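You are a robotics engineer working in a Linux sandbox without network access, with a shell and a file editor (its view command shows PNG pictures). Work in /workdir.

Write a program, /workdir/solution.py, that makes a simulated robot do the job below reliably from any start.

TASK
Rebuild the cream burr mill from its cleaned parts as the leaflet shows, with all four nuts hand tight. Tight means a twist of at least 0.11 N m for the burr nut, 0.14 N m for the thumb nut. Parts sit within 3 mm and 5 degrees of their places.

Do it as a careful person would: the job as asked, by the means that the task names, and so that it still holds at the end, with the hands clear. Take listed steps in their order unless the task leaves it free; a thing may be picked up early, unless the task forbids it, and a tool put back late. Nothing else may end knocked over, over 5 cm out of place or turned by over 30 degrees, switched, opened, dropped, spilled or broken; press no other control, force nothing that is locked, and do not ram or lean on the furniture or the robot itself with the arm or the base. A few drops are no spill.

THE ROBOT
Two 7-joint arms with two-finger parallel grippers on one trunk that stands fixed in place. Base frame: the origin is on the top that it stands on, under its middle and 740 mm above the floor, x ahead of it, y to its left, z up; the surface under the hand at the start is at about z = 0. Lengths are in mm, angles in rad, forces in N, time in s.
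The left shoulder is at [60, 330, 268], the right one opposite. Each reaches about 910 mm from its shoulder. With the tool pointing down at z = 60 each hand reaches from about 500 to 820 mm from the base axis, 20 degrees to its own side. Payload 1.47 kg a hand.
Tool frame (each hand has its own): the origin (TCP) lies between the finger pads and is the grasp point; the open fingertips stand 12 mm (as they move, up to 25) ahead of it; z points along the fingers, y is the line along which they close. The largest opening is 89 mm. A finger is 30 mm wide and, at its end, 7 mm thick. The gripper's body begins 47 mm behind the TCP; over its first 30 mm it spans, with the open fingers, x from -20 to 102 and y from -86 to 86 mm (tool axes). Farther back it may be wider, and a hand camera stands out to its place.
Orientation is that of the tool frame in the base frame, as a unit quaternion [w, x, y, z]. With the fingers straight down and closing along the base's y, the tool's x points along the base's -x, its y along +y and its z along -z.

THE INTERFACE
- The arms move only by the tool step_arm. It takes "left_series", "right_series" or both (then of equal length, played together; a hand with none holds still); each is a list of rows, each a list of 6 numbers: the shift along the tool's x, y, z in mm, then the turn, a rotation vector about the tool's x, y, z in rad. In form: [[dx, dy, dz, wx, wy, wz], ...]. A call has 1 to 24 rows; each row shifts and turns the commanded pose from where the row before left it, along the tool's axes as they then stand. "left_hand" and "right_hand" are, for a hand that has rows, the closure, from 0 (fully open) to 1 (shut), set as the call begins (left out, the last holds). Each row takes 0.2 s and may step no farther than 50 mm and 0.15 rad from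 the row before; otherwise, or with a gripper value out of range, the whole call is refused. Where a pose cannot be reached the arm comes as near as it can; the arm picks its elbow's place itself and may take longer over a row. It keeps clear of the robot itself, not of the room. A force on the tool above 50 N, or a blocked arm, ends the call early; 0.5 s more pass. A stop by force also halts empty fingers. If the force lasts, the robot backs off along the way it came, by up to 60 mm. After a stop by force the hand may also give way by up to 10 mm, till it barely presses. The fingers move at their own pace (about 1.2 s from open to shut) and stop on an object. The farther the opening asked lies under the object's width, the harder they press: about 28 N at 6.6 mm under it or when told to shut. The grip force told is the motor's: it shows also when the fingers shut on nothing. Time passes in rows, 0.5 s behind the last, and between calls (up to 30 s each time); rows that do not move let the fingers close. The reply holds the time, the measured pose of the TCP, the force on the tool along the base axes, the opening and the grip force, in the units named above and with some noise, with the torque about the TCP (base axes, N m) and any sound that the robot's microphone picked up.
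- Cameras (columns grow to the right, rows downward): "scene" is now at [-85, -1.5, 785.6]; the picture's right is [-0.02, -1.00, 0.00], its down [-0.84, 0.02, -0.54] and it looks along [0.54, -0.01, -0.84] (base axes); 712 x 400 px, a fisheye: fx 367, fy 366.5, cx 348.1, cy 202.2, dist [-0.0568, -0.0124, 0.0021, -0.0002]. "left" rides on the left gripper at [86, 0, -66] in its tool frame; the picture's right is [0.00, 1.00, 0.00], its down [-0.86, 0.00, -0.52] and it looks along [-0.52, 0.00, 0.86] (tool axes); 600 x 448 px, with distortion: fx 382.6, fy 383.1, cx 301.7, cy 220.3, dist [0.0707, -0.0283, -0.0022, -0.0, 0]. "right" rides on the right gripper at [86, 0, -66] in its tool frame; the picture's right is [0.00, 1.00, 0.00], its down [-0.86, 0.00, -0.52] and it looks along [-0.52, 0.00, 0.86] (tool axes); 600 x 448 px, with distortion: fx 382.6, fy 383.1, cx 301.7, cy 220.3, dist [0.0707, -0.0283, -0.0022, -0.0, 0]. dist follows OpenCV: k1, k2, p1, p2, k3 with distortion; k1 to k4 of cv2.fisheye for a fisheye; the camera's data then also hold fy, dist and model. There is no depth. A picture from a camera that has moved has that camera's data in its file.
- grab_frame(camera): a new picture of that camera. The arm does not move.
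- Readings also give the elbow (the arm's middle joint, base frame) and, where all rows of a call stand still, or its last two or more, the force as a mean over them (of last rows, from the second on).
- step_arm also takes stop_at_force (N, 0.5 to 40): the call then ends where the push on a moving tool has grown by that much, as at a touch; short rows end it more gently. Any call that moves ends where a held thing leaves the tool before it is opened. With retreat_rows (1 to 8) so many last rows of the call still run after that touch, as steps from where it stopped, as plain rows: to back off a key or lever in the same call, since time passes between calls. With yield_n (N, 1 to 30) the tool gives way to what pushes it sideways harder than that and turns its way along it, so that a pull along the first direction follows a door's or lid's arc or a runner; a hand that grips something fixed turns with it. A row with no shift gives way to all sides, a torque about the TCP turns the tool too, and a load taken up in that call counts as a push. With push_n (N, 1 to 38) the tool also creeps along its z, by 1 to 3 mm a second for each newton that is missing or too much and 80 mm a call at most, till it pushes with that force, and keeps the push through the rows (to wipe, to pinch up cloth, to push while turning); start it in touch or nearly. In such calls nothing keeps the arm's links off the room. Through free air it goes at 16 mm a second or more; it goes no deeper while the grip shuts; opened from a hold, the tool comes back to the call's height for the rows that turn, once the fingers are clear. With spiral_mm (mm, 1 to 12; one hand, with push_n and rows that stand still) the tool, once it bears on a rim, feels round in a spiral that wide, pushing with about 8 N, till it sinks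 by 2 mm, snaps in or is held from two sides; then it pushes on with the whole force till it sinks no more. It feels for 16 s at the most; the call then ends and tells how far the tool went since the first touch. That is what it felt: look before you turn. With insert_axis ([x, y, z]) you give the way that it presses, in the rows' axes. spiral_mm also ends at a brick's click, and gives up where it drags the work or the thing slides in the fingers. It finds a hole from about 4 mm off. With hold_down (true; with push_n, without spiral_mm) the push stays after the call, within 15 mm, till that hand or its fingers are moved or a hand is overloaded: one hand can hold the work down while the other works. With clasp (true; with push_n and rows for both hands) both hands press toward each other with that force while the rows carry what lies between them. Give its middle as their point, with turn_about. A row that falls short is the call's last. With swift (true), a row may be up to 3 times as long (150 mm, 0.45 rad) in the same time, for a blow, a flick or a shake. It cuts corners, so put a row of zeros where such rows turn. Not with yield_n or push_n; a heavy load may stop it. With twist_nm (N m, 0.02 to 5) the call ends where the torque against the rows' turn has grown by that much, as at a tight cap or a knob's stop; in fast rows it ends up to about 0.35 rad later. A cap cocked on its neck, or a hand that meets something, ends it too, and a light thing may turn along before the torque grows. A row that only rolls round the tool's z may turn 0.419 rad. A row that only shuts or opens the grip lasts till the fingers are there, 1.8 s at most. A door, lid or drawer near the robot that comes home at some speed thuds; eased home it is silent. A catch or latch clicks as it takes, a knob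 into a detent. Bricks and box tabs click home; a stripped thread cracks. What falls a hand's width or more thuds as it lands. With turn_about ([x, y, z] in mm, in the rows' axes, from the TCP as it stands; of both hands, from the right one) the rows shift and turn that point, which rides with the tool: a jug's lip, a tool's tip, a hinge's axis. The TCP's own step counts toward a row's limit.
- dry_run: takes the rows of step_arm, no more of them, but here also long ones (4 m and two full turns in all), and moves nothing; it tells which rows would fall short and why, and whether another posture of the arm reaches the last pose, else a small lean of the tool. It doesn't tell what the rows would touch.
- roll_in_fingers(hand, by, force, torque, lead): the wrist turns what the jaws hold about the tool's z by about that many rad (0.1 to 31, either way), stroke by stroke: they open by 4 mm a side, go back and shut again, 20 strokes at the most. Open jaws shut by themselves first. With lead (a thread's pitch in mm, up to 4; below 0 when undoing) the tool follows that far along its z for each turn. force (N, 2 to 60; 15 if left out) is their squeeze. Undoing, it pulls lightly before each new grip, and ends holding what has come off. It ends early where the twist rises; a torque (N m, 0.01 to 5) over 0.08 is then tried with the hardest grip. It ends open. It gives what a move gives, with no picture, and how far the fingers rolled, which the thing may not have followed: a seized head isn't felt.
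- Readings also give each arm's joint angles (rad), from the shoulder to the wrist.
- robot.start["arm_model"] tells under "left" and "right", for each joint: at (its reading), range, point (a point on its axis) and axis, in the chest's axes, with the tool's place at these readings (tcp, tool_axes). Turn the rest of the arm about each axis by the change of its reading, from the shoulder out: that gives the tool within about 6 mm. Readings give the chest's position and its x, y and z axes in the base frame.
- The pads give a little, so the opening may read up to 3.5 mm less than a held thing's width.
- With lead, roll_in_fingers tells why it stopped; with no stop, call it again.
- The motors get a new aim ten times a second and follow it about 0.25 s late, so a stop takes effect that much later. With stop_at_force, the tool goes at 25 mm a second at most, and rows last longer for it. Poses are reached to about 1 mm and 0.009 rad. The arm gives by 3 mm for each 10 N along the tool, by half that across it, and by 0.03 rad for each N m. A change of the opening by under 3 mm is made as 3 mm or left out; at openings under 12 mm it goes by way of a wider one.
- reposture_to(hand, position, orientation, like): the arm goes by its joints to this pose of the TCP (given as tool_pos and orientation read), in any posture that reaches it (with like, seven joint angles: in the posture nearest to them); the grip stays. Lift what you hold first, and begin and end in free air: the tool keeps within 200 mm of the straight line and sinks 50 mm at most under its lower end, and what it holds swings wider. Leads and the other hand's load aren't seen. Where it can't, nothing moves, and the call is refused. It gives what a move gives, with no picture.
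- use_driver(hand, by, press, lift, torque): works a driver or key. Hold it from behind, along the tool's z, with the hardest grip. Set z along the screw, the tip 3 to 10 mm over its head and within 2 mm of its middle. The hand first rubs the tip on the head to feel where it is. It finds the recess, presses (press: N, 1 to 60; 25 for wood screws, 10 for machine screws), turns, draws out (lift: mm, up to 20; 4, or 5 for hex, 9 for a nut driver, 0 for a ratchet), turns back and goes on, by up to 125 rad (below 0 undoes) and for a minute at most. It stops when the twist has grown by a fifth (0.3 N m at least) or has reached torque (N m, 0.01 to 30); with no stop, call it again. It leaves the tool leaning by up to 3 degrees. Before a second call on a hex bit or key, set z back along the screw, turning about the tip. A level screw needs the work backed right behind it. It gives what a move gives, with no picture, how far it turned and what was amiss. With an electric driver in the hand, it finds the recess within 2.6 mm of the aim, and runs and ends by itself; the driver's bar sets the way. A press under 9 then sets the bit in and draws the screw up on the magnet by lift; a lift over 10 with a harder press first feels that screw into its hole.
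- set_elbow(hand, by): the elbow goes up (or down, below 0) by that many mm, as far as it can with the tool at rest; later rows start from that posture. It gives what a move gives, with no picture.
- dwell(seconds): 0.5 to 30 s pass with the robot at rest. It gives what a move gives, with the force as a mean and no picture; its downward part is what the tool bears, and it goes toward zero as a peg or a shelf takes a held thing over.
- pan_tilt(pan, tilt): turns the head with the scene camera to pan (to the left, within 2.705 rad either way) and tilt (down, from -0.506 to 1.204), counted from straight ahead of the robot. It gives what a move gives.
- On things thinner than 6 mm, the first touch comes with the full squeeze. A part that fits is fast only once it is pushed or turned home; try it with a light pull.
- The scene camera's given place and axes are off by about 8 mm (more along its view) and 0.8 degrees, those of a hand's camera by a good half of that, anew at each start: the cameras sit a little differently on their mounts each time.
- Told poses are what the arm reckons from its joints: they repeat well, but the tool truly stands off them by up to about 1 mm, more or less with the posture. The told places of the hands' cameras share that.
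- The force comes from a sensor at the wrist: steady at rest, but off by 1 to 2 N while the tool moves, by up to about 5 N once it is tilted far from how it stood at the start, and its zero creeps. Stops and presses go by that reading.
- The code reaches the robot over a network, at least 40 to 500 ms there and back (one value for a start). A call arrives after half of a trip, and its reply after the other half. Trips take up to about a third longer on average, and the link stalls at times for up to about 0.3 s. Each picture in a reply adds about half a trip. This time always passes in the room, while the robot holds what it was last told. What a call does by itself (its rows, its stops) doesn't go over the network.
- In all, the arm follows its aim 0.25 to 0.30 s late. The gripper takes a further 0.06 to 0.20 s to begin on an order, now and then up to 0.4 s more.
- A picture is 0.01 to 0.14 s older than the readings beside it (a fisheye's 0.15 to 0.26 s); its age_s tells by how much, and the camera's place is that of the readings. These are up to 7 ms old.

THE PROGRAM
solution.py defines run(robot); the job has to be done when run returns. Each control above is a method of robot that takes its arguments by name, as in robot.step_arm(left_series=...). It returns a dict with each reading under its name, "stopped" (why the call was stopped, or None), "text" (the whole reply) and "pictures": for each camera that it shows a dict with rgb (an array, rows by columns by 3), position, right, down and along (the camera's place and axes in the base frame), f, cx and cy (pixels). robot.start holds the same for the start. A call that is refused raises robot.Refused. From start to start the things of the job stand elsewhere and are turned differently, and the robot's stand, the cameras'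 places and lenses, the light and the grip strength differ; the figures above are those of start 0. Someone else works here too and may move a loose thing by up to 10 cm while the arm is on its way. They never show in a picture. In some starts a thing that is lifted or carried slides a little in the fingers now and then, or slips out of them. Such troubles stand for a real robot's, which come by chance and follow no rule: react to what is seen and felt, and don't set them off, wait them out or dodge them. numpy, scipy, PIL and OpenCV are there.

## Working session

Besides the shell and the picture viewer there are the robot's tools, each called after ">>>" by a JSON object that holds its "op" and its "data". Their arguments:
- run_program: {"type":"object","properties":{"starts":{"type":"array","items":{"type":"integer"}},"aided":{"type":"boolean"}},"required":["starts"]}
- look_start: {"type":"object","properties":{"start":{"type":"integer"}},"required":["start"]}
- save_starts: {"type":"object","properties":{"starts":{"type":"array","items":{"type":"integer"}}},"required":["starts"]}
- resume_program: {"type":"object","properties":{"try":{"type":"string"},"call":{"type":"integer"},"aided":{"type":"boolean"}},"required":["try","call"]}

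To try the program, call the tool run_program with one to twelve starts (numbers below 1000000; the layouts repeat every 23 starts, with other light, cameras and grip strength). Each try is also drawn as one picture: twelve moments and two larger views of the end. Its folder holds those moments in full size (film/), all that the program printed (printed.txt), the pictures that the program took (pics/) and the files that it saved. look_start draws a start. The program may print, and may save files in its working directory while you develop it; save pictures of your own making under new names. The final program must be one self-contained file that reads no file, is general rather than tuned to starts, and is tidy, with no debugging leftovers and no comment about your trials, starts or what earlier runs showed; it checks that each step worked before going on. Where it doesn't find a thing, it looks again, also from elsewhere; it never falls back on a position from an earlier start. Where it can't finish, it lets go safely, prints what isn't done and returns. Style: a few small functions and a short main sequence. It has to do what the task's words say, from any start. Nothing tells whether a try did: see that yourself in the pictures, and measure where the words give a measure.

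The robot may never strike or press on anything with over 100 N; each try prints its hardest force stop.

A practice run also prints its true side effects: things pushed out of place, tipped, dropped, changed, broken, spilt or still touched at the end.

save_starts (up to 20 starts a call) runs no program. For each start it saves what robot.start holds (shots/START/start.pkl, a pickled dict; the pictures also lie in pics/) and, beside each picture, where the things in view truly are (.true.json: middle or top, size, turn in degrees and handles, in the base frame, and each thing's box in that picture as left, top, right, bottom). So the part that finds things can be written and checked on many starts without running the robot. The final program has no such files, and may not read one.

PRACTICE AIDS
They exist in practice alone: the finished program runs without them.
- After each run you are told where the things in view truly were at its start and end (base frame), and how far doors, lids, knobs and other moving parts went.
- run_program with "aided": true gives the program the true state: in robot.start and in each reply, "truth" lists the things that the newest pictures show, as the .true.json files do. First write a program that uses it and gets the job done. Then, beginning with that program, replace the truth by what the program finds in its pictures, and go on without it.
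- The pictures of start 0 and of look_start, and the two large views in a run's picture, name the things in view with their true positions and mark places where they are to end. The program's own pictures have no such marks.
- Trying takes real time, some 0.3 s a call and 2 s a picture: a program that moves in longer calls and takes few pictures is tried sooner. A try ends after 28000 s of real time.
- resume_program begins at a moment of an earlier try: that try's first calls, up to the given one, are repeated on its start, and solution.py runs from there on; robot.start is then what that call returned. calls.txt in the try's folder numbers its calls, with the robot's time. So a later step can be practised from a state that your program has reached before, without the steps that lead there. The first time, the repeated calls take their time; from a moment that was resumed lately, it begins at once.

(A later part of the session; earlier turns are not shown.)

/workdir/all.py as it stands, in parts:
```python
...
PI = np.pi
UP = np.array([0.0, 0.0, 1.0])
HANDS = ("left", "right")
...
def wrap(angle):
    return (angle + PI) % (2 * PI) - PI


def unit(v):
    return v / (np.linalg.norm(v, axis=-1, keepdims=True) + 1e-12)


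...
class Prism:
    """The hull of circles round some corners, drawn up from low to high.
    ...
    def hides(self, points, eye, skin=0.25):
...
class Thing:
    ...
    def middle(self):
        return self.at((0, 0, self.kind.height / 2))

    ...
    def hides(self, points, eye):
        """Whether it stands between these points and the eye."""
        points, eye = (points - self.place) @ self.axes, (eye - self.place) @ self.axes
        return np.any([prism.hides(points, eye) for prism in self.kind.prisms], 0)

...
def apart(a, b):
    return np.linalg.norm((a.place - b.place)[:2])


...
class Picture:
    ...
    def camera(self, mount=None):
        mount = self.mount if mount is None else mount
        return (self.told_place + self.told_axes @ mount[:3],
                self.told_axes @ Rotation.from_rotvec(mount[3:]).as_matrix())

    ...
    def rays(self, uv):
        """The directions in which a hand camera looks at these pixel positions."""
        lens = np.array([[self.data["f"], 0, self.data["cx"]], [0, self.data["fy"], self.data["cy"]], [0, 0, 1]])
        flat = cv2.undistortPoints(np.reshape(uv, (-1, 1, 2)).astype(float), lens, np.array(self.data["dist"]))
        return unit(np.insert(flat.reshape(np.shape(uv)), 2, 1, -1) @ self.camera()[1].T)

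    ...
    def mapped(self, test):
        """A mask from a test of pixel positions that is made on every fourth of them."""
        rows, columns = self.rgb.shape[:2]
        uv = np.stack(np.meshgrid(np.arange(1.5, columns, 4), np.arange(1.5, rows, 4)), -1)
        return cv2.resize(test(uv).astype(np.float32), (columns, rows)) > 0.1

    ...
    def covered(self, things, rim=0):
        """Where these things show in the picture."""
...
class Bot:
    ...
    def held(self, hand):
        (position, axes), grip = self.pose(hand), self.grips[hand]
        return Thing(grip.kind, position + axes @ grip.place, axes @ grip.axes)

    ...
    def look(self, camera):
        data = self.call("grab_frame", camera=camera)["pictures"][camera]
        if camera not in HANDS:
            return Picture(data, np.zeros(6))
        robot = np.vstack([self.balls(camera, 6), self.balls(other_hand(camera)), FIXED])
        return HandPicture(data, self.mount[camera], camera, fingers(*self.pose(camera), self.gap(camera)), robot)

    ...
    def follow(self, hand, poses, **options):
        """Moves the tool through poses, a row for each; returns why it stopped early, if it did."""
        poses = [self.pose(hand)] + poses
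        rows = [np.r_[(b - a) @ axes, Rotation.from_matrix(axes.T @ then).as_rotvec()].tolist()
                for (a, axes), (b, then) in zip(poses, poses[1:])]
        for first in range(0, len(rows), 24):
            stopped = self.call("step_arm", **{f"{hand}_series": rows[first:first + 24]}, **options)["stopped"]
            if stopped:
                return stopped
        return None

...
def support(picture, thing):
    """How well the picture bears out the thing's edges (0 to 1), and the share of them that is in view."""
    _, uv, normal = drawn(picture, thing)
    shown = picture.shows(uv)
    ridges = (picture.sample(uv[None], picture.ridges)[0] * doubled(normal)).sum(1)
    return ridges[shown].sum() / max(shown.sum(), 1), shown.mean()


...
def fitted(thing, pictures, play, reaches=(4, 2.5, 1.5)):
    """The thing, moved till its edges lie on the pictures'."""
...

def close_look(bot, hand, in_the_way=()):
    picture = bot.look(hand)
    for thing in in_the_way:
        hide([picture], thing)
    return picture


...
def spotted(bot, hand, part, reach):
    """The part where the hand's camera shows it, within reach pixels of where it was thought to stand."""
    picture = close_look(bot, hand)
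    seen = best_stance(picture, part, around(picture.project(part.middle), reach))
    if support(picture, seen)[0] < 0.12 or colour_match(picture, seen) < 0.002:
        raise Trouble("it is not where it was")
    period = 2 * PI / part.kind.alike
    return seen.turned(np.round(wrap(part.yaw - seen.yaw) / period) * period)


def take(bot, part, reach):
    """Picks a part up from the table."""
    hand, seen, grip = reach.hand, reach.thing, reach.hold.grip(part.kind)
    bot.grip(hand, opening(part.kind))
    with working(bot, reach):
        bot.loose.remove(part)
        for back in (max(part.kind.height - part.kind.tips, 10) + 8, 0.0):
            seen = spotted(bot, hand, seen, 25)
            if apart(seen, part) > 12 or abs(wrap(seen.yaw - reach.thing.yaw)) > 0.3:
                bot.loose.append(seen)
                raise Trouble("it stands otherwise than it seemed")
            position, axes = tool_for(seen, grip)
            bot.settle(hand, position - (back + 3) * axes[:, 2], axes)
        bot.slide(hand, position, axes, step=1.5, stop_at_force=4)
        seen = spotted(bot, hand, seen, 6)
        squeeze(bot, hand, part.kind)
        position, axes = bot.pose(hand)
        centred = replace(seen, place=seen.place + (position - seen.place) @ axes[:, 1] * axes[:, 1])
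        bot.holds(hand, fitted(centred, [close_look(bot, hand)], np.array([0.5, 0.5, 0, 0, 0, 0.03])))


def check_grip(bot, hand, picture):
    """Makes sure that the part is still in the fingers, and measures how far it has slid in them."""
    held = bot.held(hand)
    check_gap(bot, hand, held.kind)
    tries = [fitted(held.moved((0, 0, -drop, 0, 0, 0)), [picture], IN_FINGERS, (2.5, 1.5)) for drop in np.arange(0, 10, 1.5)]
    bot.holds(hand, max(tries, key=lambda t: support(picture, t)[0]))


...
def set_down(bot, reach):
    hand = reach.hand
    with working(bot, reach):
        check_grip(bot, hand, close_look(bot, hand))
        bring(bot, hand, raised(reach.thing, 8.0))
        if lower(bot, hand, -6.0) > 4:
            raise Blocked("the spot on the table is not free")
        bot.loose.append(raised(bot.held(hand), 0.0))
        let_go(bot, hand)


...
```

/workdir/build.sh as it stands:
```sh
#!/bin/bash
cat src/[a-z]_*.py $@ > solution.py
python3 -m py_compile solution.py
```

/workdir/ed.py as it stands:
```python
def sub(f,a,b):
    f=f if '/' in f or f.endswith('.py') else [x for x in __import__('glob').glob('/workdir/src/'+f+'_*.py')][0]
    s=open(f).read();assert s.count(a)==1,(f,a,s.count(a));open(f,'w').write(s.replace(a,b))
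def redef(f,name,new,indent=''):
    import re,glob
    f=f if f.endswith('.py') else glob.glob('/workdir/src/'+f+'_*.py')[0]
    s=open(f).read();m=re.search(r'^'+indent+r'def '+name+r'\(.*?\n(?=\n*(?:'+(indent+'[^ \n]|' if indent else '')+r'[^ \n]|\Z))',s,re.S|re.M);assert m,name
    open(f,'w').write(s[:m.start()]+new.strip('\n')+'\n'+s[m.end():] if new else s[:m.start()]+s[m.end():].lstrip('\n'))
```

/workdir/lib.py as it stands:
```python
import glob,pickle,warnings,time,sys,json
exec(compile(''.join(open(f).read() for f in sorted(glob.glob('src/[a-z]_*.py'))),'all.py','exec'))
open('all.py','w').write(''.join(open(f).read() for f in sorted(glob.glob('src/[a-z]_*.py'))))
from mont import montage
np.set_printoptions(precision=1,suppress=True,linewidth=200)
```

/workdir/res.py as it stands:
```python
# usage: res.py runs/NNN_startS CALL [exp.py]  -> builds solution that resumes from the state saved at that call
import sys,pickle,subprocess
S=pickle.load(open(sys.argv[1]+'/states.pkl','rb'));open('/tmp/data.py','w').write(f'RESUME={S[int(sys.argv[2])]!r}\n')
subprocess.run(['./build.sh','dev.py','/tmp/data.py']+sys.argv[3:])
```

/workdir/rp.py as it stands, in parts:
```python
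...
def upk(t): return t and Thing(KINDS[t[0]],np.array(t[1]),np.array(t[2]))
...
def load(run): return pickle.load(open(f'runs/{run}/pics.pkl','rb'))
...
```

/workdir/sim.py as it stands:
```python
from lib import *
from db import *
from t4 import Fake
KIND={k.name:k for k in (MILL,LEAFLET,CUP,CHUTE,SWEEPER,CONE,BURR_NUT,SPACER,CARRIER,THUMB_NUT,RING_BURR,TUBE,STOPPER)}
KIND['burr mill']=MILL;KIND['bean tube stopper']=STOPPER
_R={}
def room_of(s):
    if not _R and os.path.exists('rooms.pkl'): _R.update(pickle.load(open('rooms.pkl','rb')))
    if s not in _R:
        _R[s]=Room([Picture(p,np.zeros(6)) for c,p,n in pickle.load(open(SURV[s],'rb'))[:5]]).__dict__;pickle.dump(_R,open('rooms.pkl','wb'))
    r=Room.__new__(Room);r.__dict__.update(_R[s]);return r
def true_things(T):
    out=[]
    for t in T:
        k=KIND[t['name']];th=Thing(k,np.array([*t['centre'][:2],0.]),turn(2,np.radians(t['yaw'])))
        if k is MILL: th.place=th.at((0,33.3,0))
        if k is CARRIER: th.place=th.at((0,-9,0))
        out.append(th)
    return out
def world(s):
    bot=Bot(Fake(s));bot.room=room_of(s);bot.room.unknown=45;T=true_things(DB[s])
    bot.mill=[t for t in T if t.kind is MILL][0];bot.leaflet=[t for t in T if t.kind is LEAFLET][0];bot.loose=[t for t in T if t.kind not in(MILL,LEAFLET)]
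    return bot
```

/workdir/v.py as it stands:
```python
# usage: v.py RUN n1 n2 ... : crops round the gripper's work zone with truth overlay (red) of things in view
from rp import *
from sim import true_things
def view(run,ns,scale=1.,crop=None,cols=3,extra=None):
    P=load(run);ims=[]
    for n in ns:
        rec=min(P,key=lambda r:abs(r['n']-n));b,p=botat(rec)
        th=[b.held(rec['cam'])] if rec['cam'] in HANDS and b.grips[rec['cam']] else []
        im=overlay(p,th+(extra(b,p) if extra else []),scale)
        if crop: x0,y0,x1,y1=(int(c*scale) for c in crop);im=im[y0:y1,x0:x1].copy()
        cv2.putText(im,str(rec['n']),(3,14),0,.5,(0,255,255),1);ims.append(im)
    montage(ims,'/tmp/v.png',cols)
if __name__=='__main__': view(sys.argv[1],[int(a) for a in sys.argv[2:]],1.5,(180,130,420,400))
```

View /tmp/v.png

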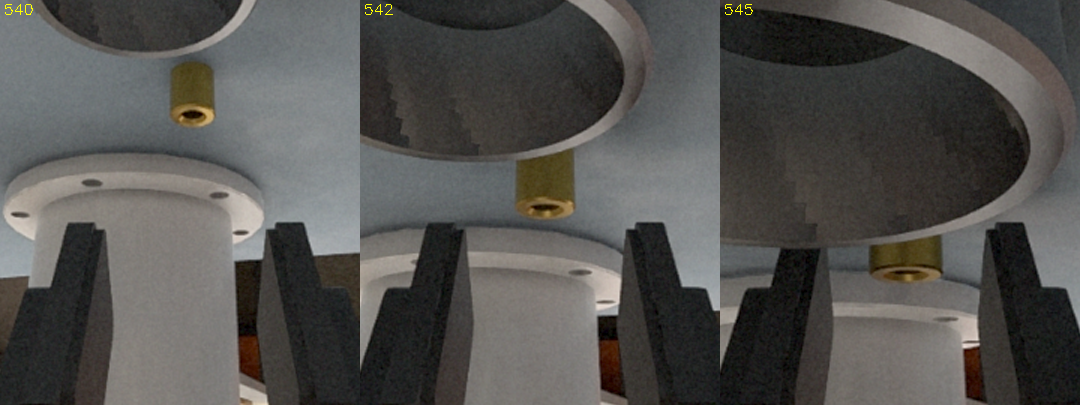

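```bash
cd /workdir && python3 - <<'E'
from ed import *
redef('k','close_look','''
def close_look(bot, hand, part):
    """A picture of a part at the fingers; it is blind where they or the part's neighbours may stand before it."""
    picture = bot.look(hand)
    eye = picture.camera()[0]
    picture.blind = picture.covered([picture.fingers], 5)
    for thing in bot.loose:
        if 1 < apart(thing, part) < 140 and thing.middle[2] + 60 > part.place[2]:
            bulk = Prism(thing.kind.radius + 4, 0, thing.kind.height + 1)
            ends = lambda uv: (eye + np.linalg.norm(part.middle - eye) * picture.rays(uv) - thing.place).reshape(-1, 3)
            picture.blind |= picture.mapped(lambda uv: bulk.hides(ends(uv), eye - thing.place).reshape(uv.shape[:2]))
    return picture
''')
sub('k','''    picture = close_look(bot, hand)
    seen = best''','''    picture = close_look(bot, hand, part)
    if support(picture, part)[1] < 0.3:
        return part
    seen = best''')
sub('k','fitted(centred, [close_look(bot, hand)]','fitted(centred, [close_look(bot, hand, centred)]')
sub('k','check_grip(bot, hand, close_look(bot, hand))','check_grip(bot, hand, close_look(bot, hand, bot.held(hand)))')
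sub('k','''    picture = close_look(bot, hand)
    check_grip''','''    picture = close_look(bot, hand, bot.held(hand))
    check_grip''')
E
python3 res.py runs/024_start2 536; grep -h "spot" runs/024_start2/ev.txt | head -30
```

```text
62   spot 2.5 e(0.8,1.8,0.0) 0.60/1.00 c0.51
67   spot 0.6 e(0.3,1.9,0.0) 0.57/1.00 c0.33
73   spot 0.4 e(-0.2,1.8,0.0) 0.51/1.00 c0.40
103   spot 3.5 e(0.1,2.4,0.0) y-0.2 0.67/1.00 c0.95
108   spot 0.6 e(-0.2,1.9,0.0) y-0.4 0.60/1.00 c0.84
114   spot 0.7 e(-0.3,1.2,0.0) y-0.5 0.56/1.00 c0.42
147   spot 5.9 e(-1.2,0.1,0.0) 0.64/1.00 c0.99
152   spot 0.8 e(-0.4,0.3,0.0) 0.53/0.95 c0.91
158   spot 0.5 e(-0.8,0.6,0.0) 0.41/0.80 c0.82
189   spot 6.1 e(-0.7,-0.3,0.0) 0.47/1.00 c0.95
194   x spotted it is not where it was
203   spot 4.0 e(0.9,0.9,0.0) 0.41/1.00 c0.82
208   spot 1.0 e(0.0,1.5,0.0) 0.30/1.00 c0.93
214   spot 0.5 e(-0.4,1.7,0.0) 0.26/1.00 c0.70
245   spot 1.5 e(-0.5,2.4,0.0) 0.66/1.00 c0.68
250   spot 1.0 e(-0.9,1.4,0.0) 0.65/1.00 c0.86
256   spot 0.3 e(-1.2,1.4,0.0) 0.50/1.00 c0.93
479   spot 5.4 e(-0.9,0.8,0.0) 0.57/1.00 c0.35
484   spot 0.7 e(-0.4,0.4,-0.0) 0.56/1.00 c0.22
490   spot 0.3 e(-0.1,0.3,-0.0) 0.41/1.00 c0.10
503   spot 0.9 e(0.9,-0.4,0.0) 0.65/1.00 c0.45
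507   spot 0.8 e(0.1,-0.1,0.0) 0.54/1.00 c0.21
511   spot 0.1 e(0.2,-0.0,0.0) 0.43/1.00 c0.12
543   spot 3.7 e(0.4,1.4,0.0) 0.64/1.00 c0.41
556   spot 3.6 e(0.6,1.3,0.0) 0.63/1.00 c0.37
568   spot 4.0 e(0.1,1.2,0.0) 0.62/1.00 c0.41
580   spot 3.3 e(0.5,2.0,0.0) 0.62/1.00 c0.33
593   spot 3.6 e(0.6,1.2,0.0) 0.62/1.00 c0.41
606   spot 4.4 e(0.1,1.6,0.0) 0.64/1.00 c0.37
```

>>> {"op": "resume_program", "data": {"try": "024_start2", "call": 536, "aided": true}}

```text
start 2: the program ran to its end; ended at 3033 s after 1209 calls; force stops 1, the hardest at 69 N; side effects: none; picture: runs/029_start2/film.png
truly, at the start (base frame, mm): burr mill middle [416.0, -218.0, 86.0], turned -106.0 degrees; dosing cup middle [135.0, -108.0, 26.0], turned -9.0 degrees; chute middle [544.0, -63.0, 17.0], turned 77.0 degrees; sweeper wheel middle [317.0, -91.0, 7.0], turned -90.0 degrees; cone burr middle [184.0, -222.0, 10.0], turned 46.0 degrees; burr carrier middle [354.0, -415.0, 8.0], turned 48.0 degrees; spacer middle [448.0, -506.0, 8.0], turned 155.0 degrees; bean tube middle [422.0, 234.0, 35.0], turned -76.0 degrees; bean tube stopper middle [328.0, 176.0, 15.0], turned 106.0 degrees; burr nut middle [177.0, 42.0, 9.0], turned 14.0 degrees; thumb nut middle [374.0, -593.0, 13.0], turned 116.0 degrees; thumb nut middle [363.0, -646.0, 13.0], turned 77.0 degrees; leaflet middle [583.0, -607.0, 133.0], turned -93.0 degrees
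truly, at the end (base frame, mm): burr mill middle [392.0, -212.0, 86.0], turned -99.0 degrees; dosing cup middle [331.0, -202.0, 40.0], turned -121.0 degrees; chute middle [346.0, -205.0, 92.0], turned -99.0 degrees; bean tube middle [422.0, 234.0, 35.0], turned -76.0 degrees; bean tube stopper middle [328.0, 176.0, 15.0], turned 106.0 degrees
thumb nut: it does not go in; trying again
thumb nut: the hand met something; trying again
thumb nut: the hand met something; trying again
thumb nut: the hand met something; trying again
thumb nut: the hand met something; trying again
thumb nut: the hand met something; trying again
```

```bash
cd /workdir && grep -v "  spot\|  mill" runs/029_start2/ev.txt | cut -c1-170 | head -120
```

```text
536 STEP 6 spacer t=999 real=2
536  take right pitch 0.55 cost 1.3 [ 171.6 -382.8]
548  took 13.9 23.2 [-2.9  0.   1.8]
552   grip [ 0.  -0.1 -0.4] e(-1.3,1.1,-1.7) 0.59/0.59
555   lower -0.707256895107804 F [-0.1 -0.1  0.5]
557  take right pitch 0.0 cost 0.5 [ 265.4 -495.5]
569  took 13.6 24.0 [-0.5  0.   0.7]
576   grip [-0.1 -0.  -0.1] e(-0.0,0.8,-0.8) 0.29/0.46
579   grip [-0. -0. -0.] e(-0.8,0.9,0.1) 0.31/0.44
581   lower [-37.7 -21.6 155.6] F [-0.6 -0.2  0.5]
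583   lower [-36.6 -20.7 123.8] F [-0.7  0.1  0.5]
585 STEP 7 spacer t=1084 real=97
585  take right pitch 0.0 cost 0.4 [ 177.5 -602.6]
598  took 13.3 20.7 [-0.9  0.  -0.2]
608   grip [ 0.1 -0.1 -0.3] e(0.7,1.2,-0.4) 0.32/0.43
611   grip [ 0.  -0.1  0.2] e(-0.9,1.0,-0.0) 0.32/0.43
613   lower [ 37.7 -21.6 156.5] F [-0.8  0.4  0.2]
615   lower [ 38.7 -21.5 124. ] F [-0.6  0.1  0.4]
617 STEP 8 burr carrier t=1140 real=169
617  take right pitch 0.0 cost 0.2 [ 365.4 -420.5]
629  took 58.1 27.7 [-0.3  0.1 -0.2]
634   grip [0.2 0.2 0.2] e(1.5,1.5,1.4) y-0.4 TILT1 0.27/0.89
637   grip [ 0.2  0.1 -0. ] e(1.3,1.7,0.3) y-0.4 0.27/0.90
639   lower [ -0.5   0.1 156.6] F [-0.5 -0.3  0.8]
641   lower [  0.2  -0.8 140.8] F [-0.6  0.1  0.8]
643 STEP 9 thumb nut t=1188 real=234
643  take right pitch 0.0 cost 0.2 [ 375.8 -592.7]
657  took 21.8 27.1 [ 0.2 -0.1  0.2]
663   grip [-0.1 -0.1 -0.2] e(0.4,1.1,-0.5) 0.44/0.64
667   grip [-0.1 -0.1  0.1] e(-0.1,0.5,0.3) 0.42/0.65
669   lower [ -1.   44.  157.4] F [-0.7  0.2  0.3]
671   lower [  0.2  43.6 149.6] F [-1.2 -0.1  2.9]
709   screwed 38 calls Tz -0.02
711 STEP 10 thumb nut t=1327 real=550
711  take right pitch 0.0 cost 0.2 [ 365.6 -645.5]
724  took 22.1 23.2 [-0.4  0.1  0.5]
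732   grip [ 0.1 -0.1 -0.3] e(-0.9,1.1,-0.4) 0.50/0.66
736   grip [0.2 0.  0.1] e(-0.3,1.4,-0.1) TILT1 0.54/0.66
739   lower [-38.  -21.  157.2] F [-0.7  0.1  0.8]
741   lower [-36.  -20.8 149.3] F [-1.6  0.2  2.8]
744   x fit it does not go in
744   x carry_out it does not go in
891 survey 37 pics, missing ['thumb nut']
891 STEP 10 thumb nut t=1617 real=756
891  take right pitch 0.0 cost 0.7 [ 180.7 -693. ]
907  took 22.1 23.9 [-1.2  0.2 -0.2]
918   grip [-0.2  0.1 -0.2] e(-0.9,0.9,-0.2) 0.49/0.66
922   x fit the hand met something
922   x carry_out the hand met something
927   grip [-0.  -0.1 -0.2] e(0.2,0.2,-0.6) 0.52/0.64
930   lower -0.6257313542769083 F [-1.   0.2  0.8]
1084 survey 41 pics, missing ['thumb nut']
1084 STEP 10 thumb nut t=1938 real=966
1084  take left pitch 0.0 cost 0.3 [506.2 -91.2]
1101  took 21.1 26.8 [-0.2 -0.4 -0.2]
1105   grip [-0.   0.2 -0.2] e(-0.0,1.9,-0.2) TILT1 0.62/0.62
1109   grip [ 0.1  0.  -0.3] e(1.1,0.9,24.1) 0.49/0.62
1111   x fit the hand met something
1111   x carry_out the hand met something
1115   grip [-0.  -0.  -4.5] e(-1.1,0.8,-6.6) TILT1 0.07/0.64
1118   lower -6.3433113339187415 F [-0.9  0.6  0.4]
1248 survey 36 pics, missing ['thumb nut']
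1248 STEP 10 thumb nut t=2209 real=1156
1248  take left pitch 0.0 cost 0.3 [507.7 -90.8]
1263  took 22.1 22.5 [-0.3 -0.5  0.8]
1268   grip [-0.2  0.1  0.2] e(-1.4,0.7,0.8) 0.60/0.66
1273   x fit the hand met something
1273   x carry_out the hand met something
1277   grip [-0.1  0.  -0.1] e(-1.8,0.8,0.1) 0.66/0.66
1280   lower 0.059220550155338 F [-0.8  1.   1.1]
1420 survey 38 pics, missing ['thumb nut']
1420 STEP 10 thumb nut t=2493 real=1353
1420  take right pitch 0.0 cost 0.2 [506.7 -92.8]
1432  took 22.1 27.4 [ 0.  -0.1  0.9]
1437   grip [ 0.1 -0.2  0.2] e(-0.5,0.9,0.3) 0.45/0.66
1440   x fit the hand met something
1440   x carry_out the hand met something
1445   grip [ 0.  -0.1 -0.3] e(-1.0,1.6,-0.2) 0.49/0.66
1447   lower -0.4431025103767965 F [-1.1  0.4  0.4]
1583 survey 38 pics, missing ['thumb nut']
1583 STEP 10 thumb nut t=2763 real=1544
1583  take right pitch 0.0 cost 0.3 [506.6 -92.5]
1595  took 22.1 23.0 [-0.9 -0.2 -0.1]
1600   grip [-0.3 -0.1  0.3] e(-0.1,0.2,0.1) TILT1 0.52/0.66
1603   x fit the hand met something
1603   x carry_out the hand met something
1607   grip [-0.2  0.1 -0.3] e(0.3,0.9,0.7) 0.50/0.65
1610   lower 0.1640419633982475 F [-1.   0.5  0.2]
1734 ! reposture_to stops so far: 1, the hardest at 69 N | stopped (right hand): the force on the tool passed its limit at 69 N (the readings are from after the
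1745 survey 38 pics, missing ['thumb nut']
1745 END real=1736 cpu=105
```

View /workdir/runs/029_start2/film.png

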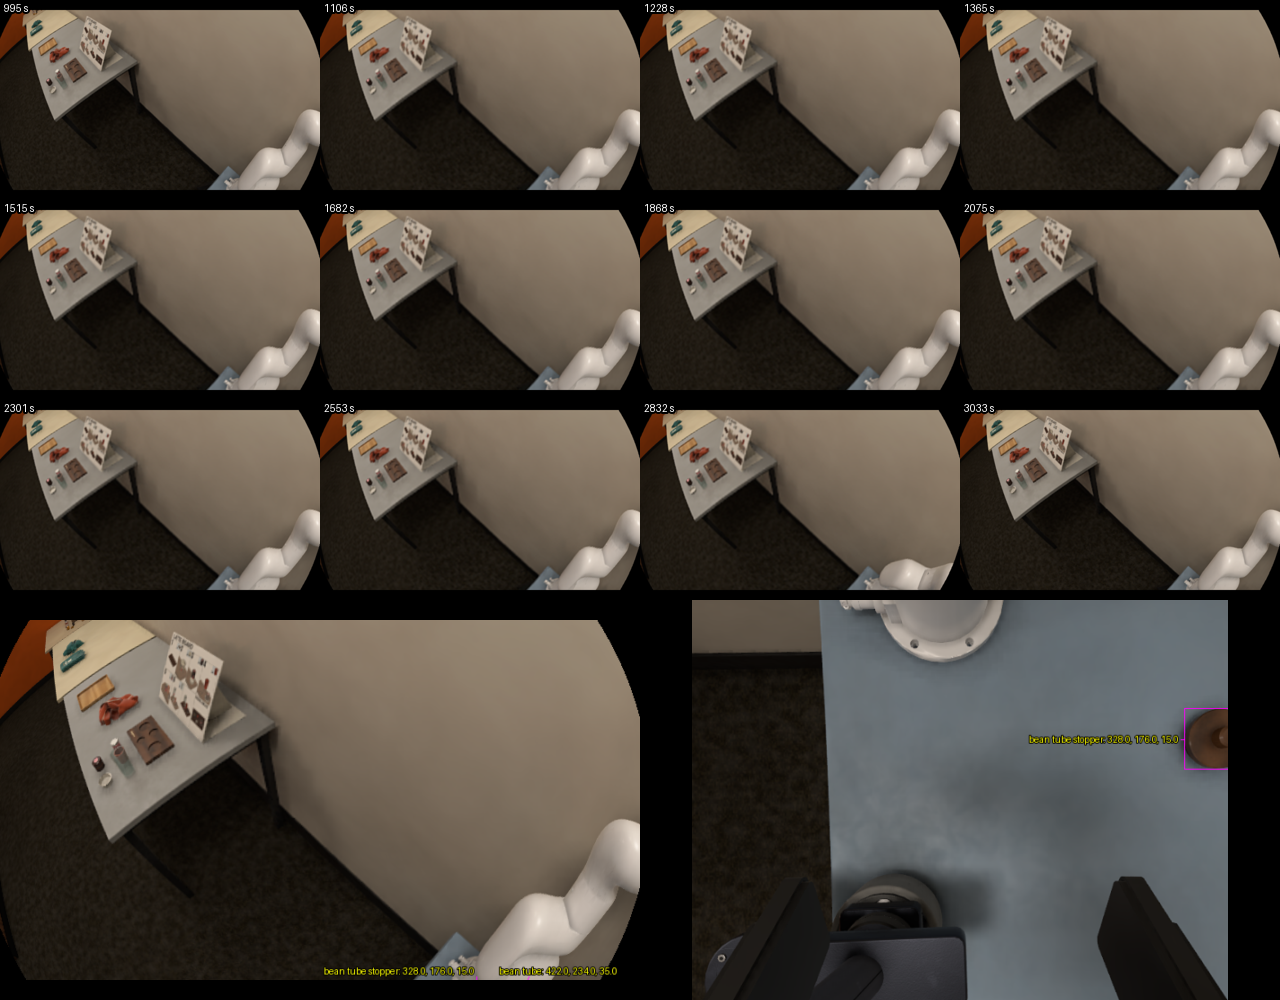

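```bash
cd /workdir && awk '$1>=1726 && $1<=1737' runs/029_start2/log.txt | cut -c1-330; awk '$1>=669 && $1<=710' runs/029_start2/log.txt | sed "s/step_arm//; s/'right_series'://; s/0.0, 0.0, //; s/ q \[.*\]//; s/stopped (right hand)//" | cut -c1-190
```

```text
1726 3008.4 reposture_to {'hand': 'right'} [ 286.6 -564.3  259.3] F [-1.1  0.2  0.2] Tz 0.07 gap 88.7 0.0 q [-0.8, -0.99, -0.01, 2.9, -0.0, 0.68, 0.0] 
1727 grab_frame {'camera': 'right'} 
1728 3010.7 reposture_to {'hand': 'right'} [ 425.4 -600.2  319.7] F [-1.2  0.3 -0.4] Tz 0.06 gap 88.7 0.0 q [-0.62, -0.46, -0.02, 2.44, -0.01, 0.62, 0.0] 
1729 3012.4 reposture_to {'hand': 'right'} [ 598.8 -601.4  305. ] F [-1.3  0.2  0.1] Tz 0.06 gap 88.7 0.0 q [-0.52, 0.06, 0.05, 1.96, -0.01, 0.58, 0.01] 
1730 3013.7 reposture_to {'hand': 'right'} [ 678.1 -581.4  271.8] F [-3.1 -2.2 12.8] Tz -0.08 gap 89.1 0.8 q [-0.37, 0.29, -0.02, 1.78, -0.02, 0.52, 0.01] 
1731 grab_frame {'camera': 'right'} 
1732 3015.9 reposture_to {'hand': 'right'} [ 680.6 -203.   277.2] F [ 1.9 -0.7 17.3] Tz -1.62 gap 89.8 1.2 q [0.22, 0.17, -0.01, 1.93, -0.07, 0.47, 0.1] 
1733 grab_frame {'camera': 'right'} 
1734 3018.1 reposture_to {'hand': 'right'} [ 582.3 -206.2  319.6] F [-0.2  0.2  1.1] Tz -0.06 gap 88.7 0.1 q [0.17, -0.21, 0.07, 2.28, -0.04, 0.44, 0.09] stops so far: 1, the hardest at 69 N | stopped (right hand): the force on the tool passed its limit at 69 N (the readings are from after the stop)
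1735 3020.5 reposture_to {'hand': 'right'} [649.  -63.4 333.6] F [-1.4  0.1 -0.1] Tz -0.04 gap 88.7 0.1 q [0.38, 0.15, 0.05, 1.8, -0.02, 0.58, 0.06] stops so far: 1, the hardest at 69 N
1736 3022.1 reposture_to {'hand': 'right'} [662.6 100.3 311.7] F [-1.4  0.2  0. ] Tz -0.07 gap 88.7 0.0 q [0.59, 0.52, 0.04, 1.32, -0.03, 0.72, 0.04] stops so far: 1, the hardest at 69 N
1737 3023.6 reposture_to {'hand': 'right'} [606.9 257.8 259.6] F [-1.5  0.6 -0.3] Tz -0.1 gap 88.7 0.1 q [0.81, 0.89, 0.02, 0.85, -0.02, 0.87, 0.01] stops so far: 1, the hardest at 69 N
669 1227.7  { (9, [-0.05, 0.04, 13.42, 0.0]), 'stop_at_force': 4} [ -1.   44.2 198.7] F [-0.7  0.2  0.3] Tz 0.02 gap 21.8 27.5 stopped in row 6 (right hand): the force on the tool changed by
670 1230.5  { (6, [0.0, 0.0, 0.0, 0.0]), 'push_n': 8, 'spiral_mm': 3} [  0.2  43.3 190.9] F [-0.6  0.2  1. ] Tz 0.01 gap 21.1 27.2 | stopped in row 6 (right hand): it sank and bears again, o
671 1231.6  { (1, [-0.01, -0.01, 1.12, 0.0]), 'stop_at_force': 4} [  0.3  43.4 190.9] F [-1.2 -0.1  2.9] Tz 0.02 gap 21.1 27.4 
672 1233.1  { (3, [0.0, 0.0, 0.0, 1.2]), 'twist_nm': 0.12} [  1.9  43.3 190.4] F [-2.5 -3.7  1.9] Tz 0.04 gap 21.1 26.9 
673 1236.4  { (9, [0.19, 0.0, 0.0, -2.41]), 'right_hand': 0.6629213483146068} [ -0.   43.4 189.8] F [-0.6  0.2  0.4] Tz 0.02 gap 30.3 0.0 
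674 1238.0  { (1, [0.0, 0.0, 0.0, 0.0]), 'right_hand': 0.8539325842696629} [  1.1  42.3 189.3] F [-5.  -1.2  1.5] Tz 0.02 gap 22.1 22.9 
675 1240.1  { (6, [0.0, 0.0, 0.0, 2.4]), 'twist_nm': 0.12} [  1.8  43.4 189. ] F [-2.8 -4.3  0.4] Tz 0.04 gap 22.1 22.9 
676 1243.6  { (9, [0.38, 0.0, 0.0, -2.41]), 'right_hand': 0.6629213483146068} [  0.9  43.9 189. ] F [-0.4  0.2  0.5] Tz 0.02 gap 29.9 0.1 
677 1245.8  { (1, [0.0, 0.0, 0.0, 0.0]), 'right_hand': 0.8539325842696629} [  1.2  42.5 188.4] F [-5.3 -1.5  0.7] Tz -0.01 gap 21.8 27.4 
678 1247.8  { (6, [0.0, 0.0, 0.0, 2.4]), 'twist_nm': 0.12} [  1.8  43.1 187.9] F [-0.8 -3.1  0.5] Tz 0.04 gap 21.8 27.0 
679 1250.7  { (9, [0.02, 0.0, 0.0, -2.41]), 'right_hand': 0.6629213483146068} [ -0.   43.8 189.1] F [-0.5  0.1  0.4] Tz 0.02 gap 29.6 0.1 
680 1252.6  { (1, [0.0, 0.0, 0.0, 0.0]), 'right_hand': 0.8539325842696629} [  1.5  42.6 188.4] F [-5.  -1.6  1.3] Tz 0.04 gap 21.8 23.0 
681 1254.7  { (6, [0.0, 0.0, 0.0, 2.4]), 'twist_nm': 0.12} [  1.7  43.  188.2] F [-4.7 -3.8  0.4] Tz 0.04 gap 21.8 27.2 
682 1258.2  { (9, [0.32, 0.0, 0.0, -2.4]), 'right_hand': 0.6629213483146068} [  0.5  43.3 188.5] F [-0.5  0.5  0.5] Tz 0.01 gap 30.3 0.1 
683 1259.8  { (1, [0.0, 0.0, 0.0, 0.0]), 'right_hand': 0.8539325842696629} [  1.4  42.3 188.3] F [-3.8 -0.8  0.8] Tz 0.02 gap 22.1 23.4 
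684 1261.9  { (6, [0.0, 0.0, 0.0, 2.4]), 'twist_nm': 0.12} [  1.8  43.4 187.7] F [-4.3 -3.5  0.4] Tz 0.04 gap 22.1 24.0 
685 1265.3  { (9, [0.0, 0.0, 0.0, -2.41]), 'right_hand': 0.6629213483146068} [  0.3  43.8 189.1] F [-0.3 -0.1  0.5] Tz 0.01 gap 29.9 0.1 
686 1267.5  { (1, [0.0, 0.0, 0.0, 0.0]), 'right_hand': 0.8539325842696629} [  1.3  42.2 188.2] F [-5.3 -1.4  0.6] Tz 0.0 gap 21.8 27.2 
687 1269.6  { (6, [0.0, 0.0, 0.0, 2.4]), 'twist_nm': 0.12} [  2.   43.4 187.8] F [-3.  -2.6  0.3] Tz 0.04 gap 21.1 27.4 
688 1272.7  { (9, [0.0, 0.0, 0.0, -2.4]), 'right_hand': 0.6629213483146068} [  0.6  43.7 188.6] F [-0.7  0.1  0.3] Tz 0.02 gap 30.3 0.1 
689 1274.6  { (1, [0.0, 0.0, 0.0, 0.0]), 'right_hand': 0.8539325842696629} [  1.5  42.4 188. ] F [-4.6 -1.2  1.5] Tz 0.02 gap 22.1 23.6 
690 1276.6  { (6, [0.0, 0.0, 0.0, 2.4]), 'twist_nm': 0.12} [  1.8  43.  187.7] F [-4.  -3.1  0.3] Tz 0.04 gap 22.1 24.4 
691 1280.2  { (9, [0.0, 0.0, 0.0, -2.4]), 'right_hand': 0.6629213483146068} [  0.2  43.1 189.1] F [-0.4  0.2  0.4] Tz 0.03 gap 29.9 0.0 
692 1282.2  { (1, [0.0, 0.0, 0.0, 0.0]), 'right_hand': 0.8539325842696629} [  1.   42.1 188.4] F [-3.7  0.   0.6] Tz 0.0 gap 21.8 27.7 
693 1284.7  { (6, [0.0, 0.0, 0.0, 2.4]), 'twist_nm': 0.12} [  1.8  43.6 188. ] F [-2.1 -2.9  0.5] Tz 0.05 gap 21.8 27.3 
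694 1287.6  { (9, [0.12, 0.0, 0.0, -2.41]), 'right_hand': 0.6629213483146068} [  0.4  43.8 189.3] F [-0.7  0.4  0.2] Tz 0.02 gap 29.6 0.0 
695 1289.8  { (1, [0.0, 0.0, 0.0, 0.0]), 'right_hand': 0.8539325842696629} [  1.6  42.1 188.6] F [-4.9 -2.5  2.6] Tz 0.04 gap 21.8 27.9 
696 1291.8  { (6, [0.0, 0.0, 0.0, 2.4]), 'twist_nm': 0.12} [  1.8  42.7 188.2] F [-4.2 -3.1  0.4] Tz 0.03 gap 21.8 27.4 
697 1295.3  { (9, [0.32, 0.0, 0.0, -2.41]), 'right_hand': 0.6629213483146068} [ -0.1  43.3 188.9] F [-0.3  0.2  0.6] Tz 0.03 gap 30.3 0.1 
698 1297.0  { (1, [0.0, 0.0, 0.0, 0.0]), 'right_hand': 0.8539325842696629} [  1.   42.1 188.4] F [-3.8 -1.   1.3] Tz 0.02 gap 22.1 23.6 
699 1299.1  { (6, [0.0, 0.0, 0.0, 2.4]), 'twist_nm': 0.12} [  1.9  43.6 188.1] F [-0.6 -2.9  0.4] Tz 0.04 gap 22.1 24.2 
700 1302.0  { (9, [0.22, 0.0, 0.0, -2.41]), 'right_hand': 0.6629213483146068} [  0.2  43.6 188.4] F [-0.8  0.3  0.1] Tz 0.02 gap 29.9 0.0 
701 1304.0  { (1, [0.0, 0.0, 0.0, 0.0]), 'right_hand': 0.8539325842696629} [  1.2  42.4 187.9] F [-3.9  0.1  0.7] Tz 0.01 gap 21.8 27.3 
702 1306.1  { (6, [0.0, 0.0, 0.0, 2.4]), 'twist_nm': 0.12} [  1.5  43.2 187.5] F [-2.7 -1.9  0.5] Tz 0.06 gap 21.8 27.0 
703 1309.1  { (9, [0.0, 0.0, 0.0, -2.4]), 'right_hand': 0.6629213483146068} [  0.2  43.7 188.3] F [-0.6  0.3  0.4] Tz 0.02 gap 30.3 0.0 
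704 1310.6  { (1, [0.0, 0.0, 0.0, 0.0]), 'right_hand': 0.8539325842696629} [  1.4  42.3 187.4] F [-3.9 -2.5  0.6] Tz 0.04 gap 22.1 23.7 
705 1312.0  { (6, [0.0, 0.0, 0.0, 2.4]), 'twist_nm': 0.12} [ -0.1  42.  187.7] F [-0.4  2.7  0.5] Tz 0.0 gap 21.1 22.5 stopped in row 3 (right hand): the torque grew by the amount asked
706 1316.5  { (21, [0.0, 0.0, 0.0, 0.8]), 'twist_nm': 0.2} [  0.7  42.7 187.6] F [-0.8  0.6  0.9] Tz -0.02 gap 21.8 23.1 stopped in row 11 (right hand): the torque grew by the amount asked
707 1318.4  { (4, [0.0, 0.0, 0.0, -0.78]), 'right_hand': 0.6629213483146068} [  0.5  42.5 187.4] F [-0.5  0.2  0.3] Tz 0.02 gap 29.6 0.0 
708 1319.9  { (1, [0.0, 0.0, 0.0, 0.0]), 'right_hand': 0.8539325842696629} [  1.1  42.  187.3] F [-2.9 -0.8  0.9] Tz 0.02 gap 22.1 22.7 
709 1322.9  { (21, [0.0, 0.0, 0.0, 0.8]), 'twist_nm': 0.2} [  0.7  42.  187.3] F [-1.4  0.3  0.4] Tz -0.02 gap 21.8 22.5 stopped in row 8 (right hand): the torque grew by the amount asked
710 1324.2  { (1, [0.0, 0.0, 0.0, 0.0]), 'right_hand': 0.6651685393258426} [  0.8  42.1 187.3] F [-0.8  0.3  0.3] Tz 0.03 gap 29.6 0.0 
```

```bash
cd /workdir && cat > /tmp/a.py <<'E'
from v import *
P=load('029_start2');last=None
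for r in P:
    s=r['state'];k=(np.round(s['leaflet'][1]).tolist(),round(np.degrees(upk(s['leaflet']).yaw)),np.round(np.array(s['mill'][1])/4)[:2].tolist())
    if k!=last: print(r['n'],k[0],k[1],np.round(s['mill'][1]),round(np.degrees(upk(s['mill']).yaw)))
    last=k
view('029_start2',[1727,1731,1733,1738],.7,None,2,lambda b,p:[b.leaflet,b.mill])
E
cp /tmp/a.py a_.py; python3 a_.py
```

```text
540 [584.0, -611.0, 0.0] -93 [ 449. -227.    0.] -106
579 [584.0, -611.0, 0.0] -93 [ 447. -225.    0.] -105
611 [584.0, -611.0, 0.0] -93 [ 449. -226.    0.] -106
637 [584.0, -611.0, 0.0] -93 [ 449. -226.    0.] -106
800 [583.0, -607.0, 0.0] -93 [ 449. -225.    0.] -105
927 [583.0, -607.0, 0.0] -93 [ 449. -226.    0.] -106
996 [586.0, -610.0, 0.0] -93 [ 451. -225.    0.] -105
1109 [586.0, -610.0, 0.0] -93 [ 449. -226.    0.] -105
1167 [583.0, -608.0, 0.0] -93 [ 451. -225.    0.] -105
1277 [583.0, -608.0, 0.0] -93 [ 448. -225.    0.] -107
1331 [585.0, -607.0, 0.0] -92 [ 450. -225.    0.] -105
1445 [585.0, -607.0, 0.0] -92 [ 448. -225.    0.] -106
1497 [584.0, -606.0, 0.0] -92 [ 451. -224.    0.] -105
1607 [584.0, -606.0, 0.0] -92 [ 448. -228.    0.] -106
1664 [588.0, -605.0, 0.0] 87 [ 451. -225.    0.] -105
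```

View /tmp/v.png

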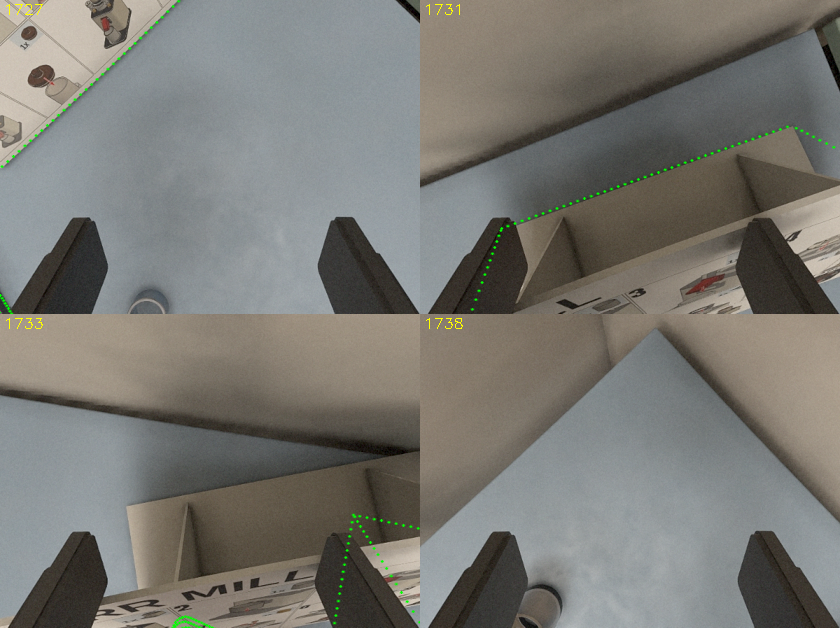

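```bash
cd /workdir
cat sv.py p11.py; cat > a_.py <<'E'
from sim import *
for s in range(23):
    b=world(s);l=b.leaflet;f=-l.axes[:,1]
    a=lambda p:round(np.degrees(np.arccos(f@unit((np.array(p)-l.place)*(1,1,0)))))
    print(s,l.place[:2],a((0,0,0)),a(b.room.middle),a(b.mill.place),round(np.degrees(wrap(4*(l.yaw-b.room.yaw))/4)),end=' | ')
E
python3 a_.py
```

```text
from pv import *
class Replay:
    Refused=Exception
    def __init__(s,n): s.start=n
    def grab_frame(s,camera): return {'pictures':{camera:s.p}}
def survey(s):
    P=pickle.load(open(SURV[s],'rb'));r=Replay(P[0][2]);bot=Bot(r);bot.room=room_of(s);out=[]
    for c,p,n in P:
        bot.now=dict(n);r.p=p;pic=bot.look(c);pic.hand=c;out.append(pic)
    hand=[p for p in out if p.hand!='scene']
    seq=''.join(p.hand[0] for p in hand);k=seq.find('rl')+1 or len(seq)
    return bot,out[:5],hand[:k],hand[k:]
def calibrated(s):
    bot,sc,A,B=survey(s)
    for h in HANDS:
        st=Picture(pickle.load(open(f'shots/{s}/start.pkl','rb'))['pictures'][h],np.zeros(6))
        try: bot.mount[h][:]=mount_from_fingers([st]+[p for p in A+B if p.hand==h])
        except Trouble as e: print(s,h,e)
    return bot,sc,A,B
from sv import *
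from multiprocessing import Pool
def one(s):
    cv2.setNumThreads(1)
    bot,sc,A,B=calibrated(s);T=true_things(DB[s]);line=f'{s:2d}'
    for S in (A,B):
        if len(S)<7: continue
        t0=time.time();big=[]
        for k in (LEAFLET,MILL): big.append(find_large(k,S,bot.room));hide(S,big[-1])
        F=find_parts(S,bot.room,Counter(st.kind for st in STEPS),[])
        err=[min(apart(f,t) for t in T if t.kind is f.kind) for f in big+F]
        miss=[t.kind.name for t in T[:] if t.kind not in(MILL,LEAFLET) and not any(f.kind is t.kind and apart(f,t)<12 for f in F)]
        w=min(F,key=lambda f:f.score)
        line+=f' | l{err[0]:.0f} m{err[1]:.0f} n{len(F)} max{max(err[2:]):.0f} {w.kind.name[:6]}{w.score:.2f} {miss or ""} {time.time()-t0:.0f}s'
    print(line,flush=True)
if __name__=='__main__': Pool(2).map(one,[s for s in range(23) if s!=18],1)
0 [ 659. -138.] 55 39 48 -2 | 1 [ 733. -154.] 58 45 40 1 | 2 [ 583. -607.] 43 58 67 -3 | 3 [ 658. -113.] 13 50 48 4 | 4 [ 744. -140.] 56 53 66 -1 | 5 [176. 615.] 59 31 34 -2 | 6 [547. -58.] 12 60 58 6 | 7 [ 650. -426.] 32 38 43 -1 | 8 [209. 642.] 66 40 43 3 | 9 [247. 658.] 70 49 56 4 | 10 [ 602. -231.] 25 58 73 4 | 11 [ 786. -157.] 53 51 59 -3 | 12 [ 570. -253.] 25 59 76 1 | 13 [ 631. -555.] 51 66 68 9 | 14 [ 638. -569.] 42 54 70 0 | 15 [ 729. -147.] 54 51 47 -2 | 16 [ 649. -213.] 17 50 53 -2 | 17 [ 638. -196.] 22 52 65 5 | 18 [ 695. -145.] 54 50 60 -3 | 19 [ 589. -167.] 14 47 55 -2 | 20 [ 636. -197.] 21 52 57 4 | 21 [ 621. -235.] 18 47 71 -3 | 22 [ 616. -366.] 30 56 19 -1 | 
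```

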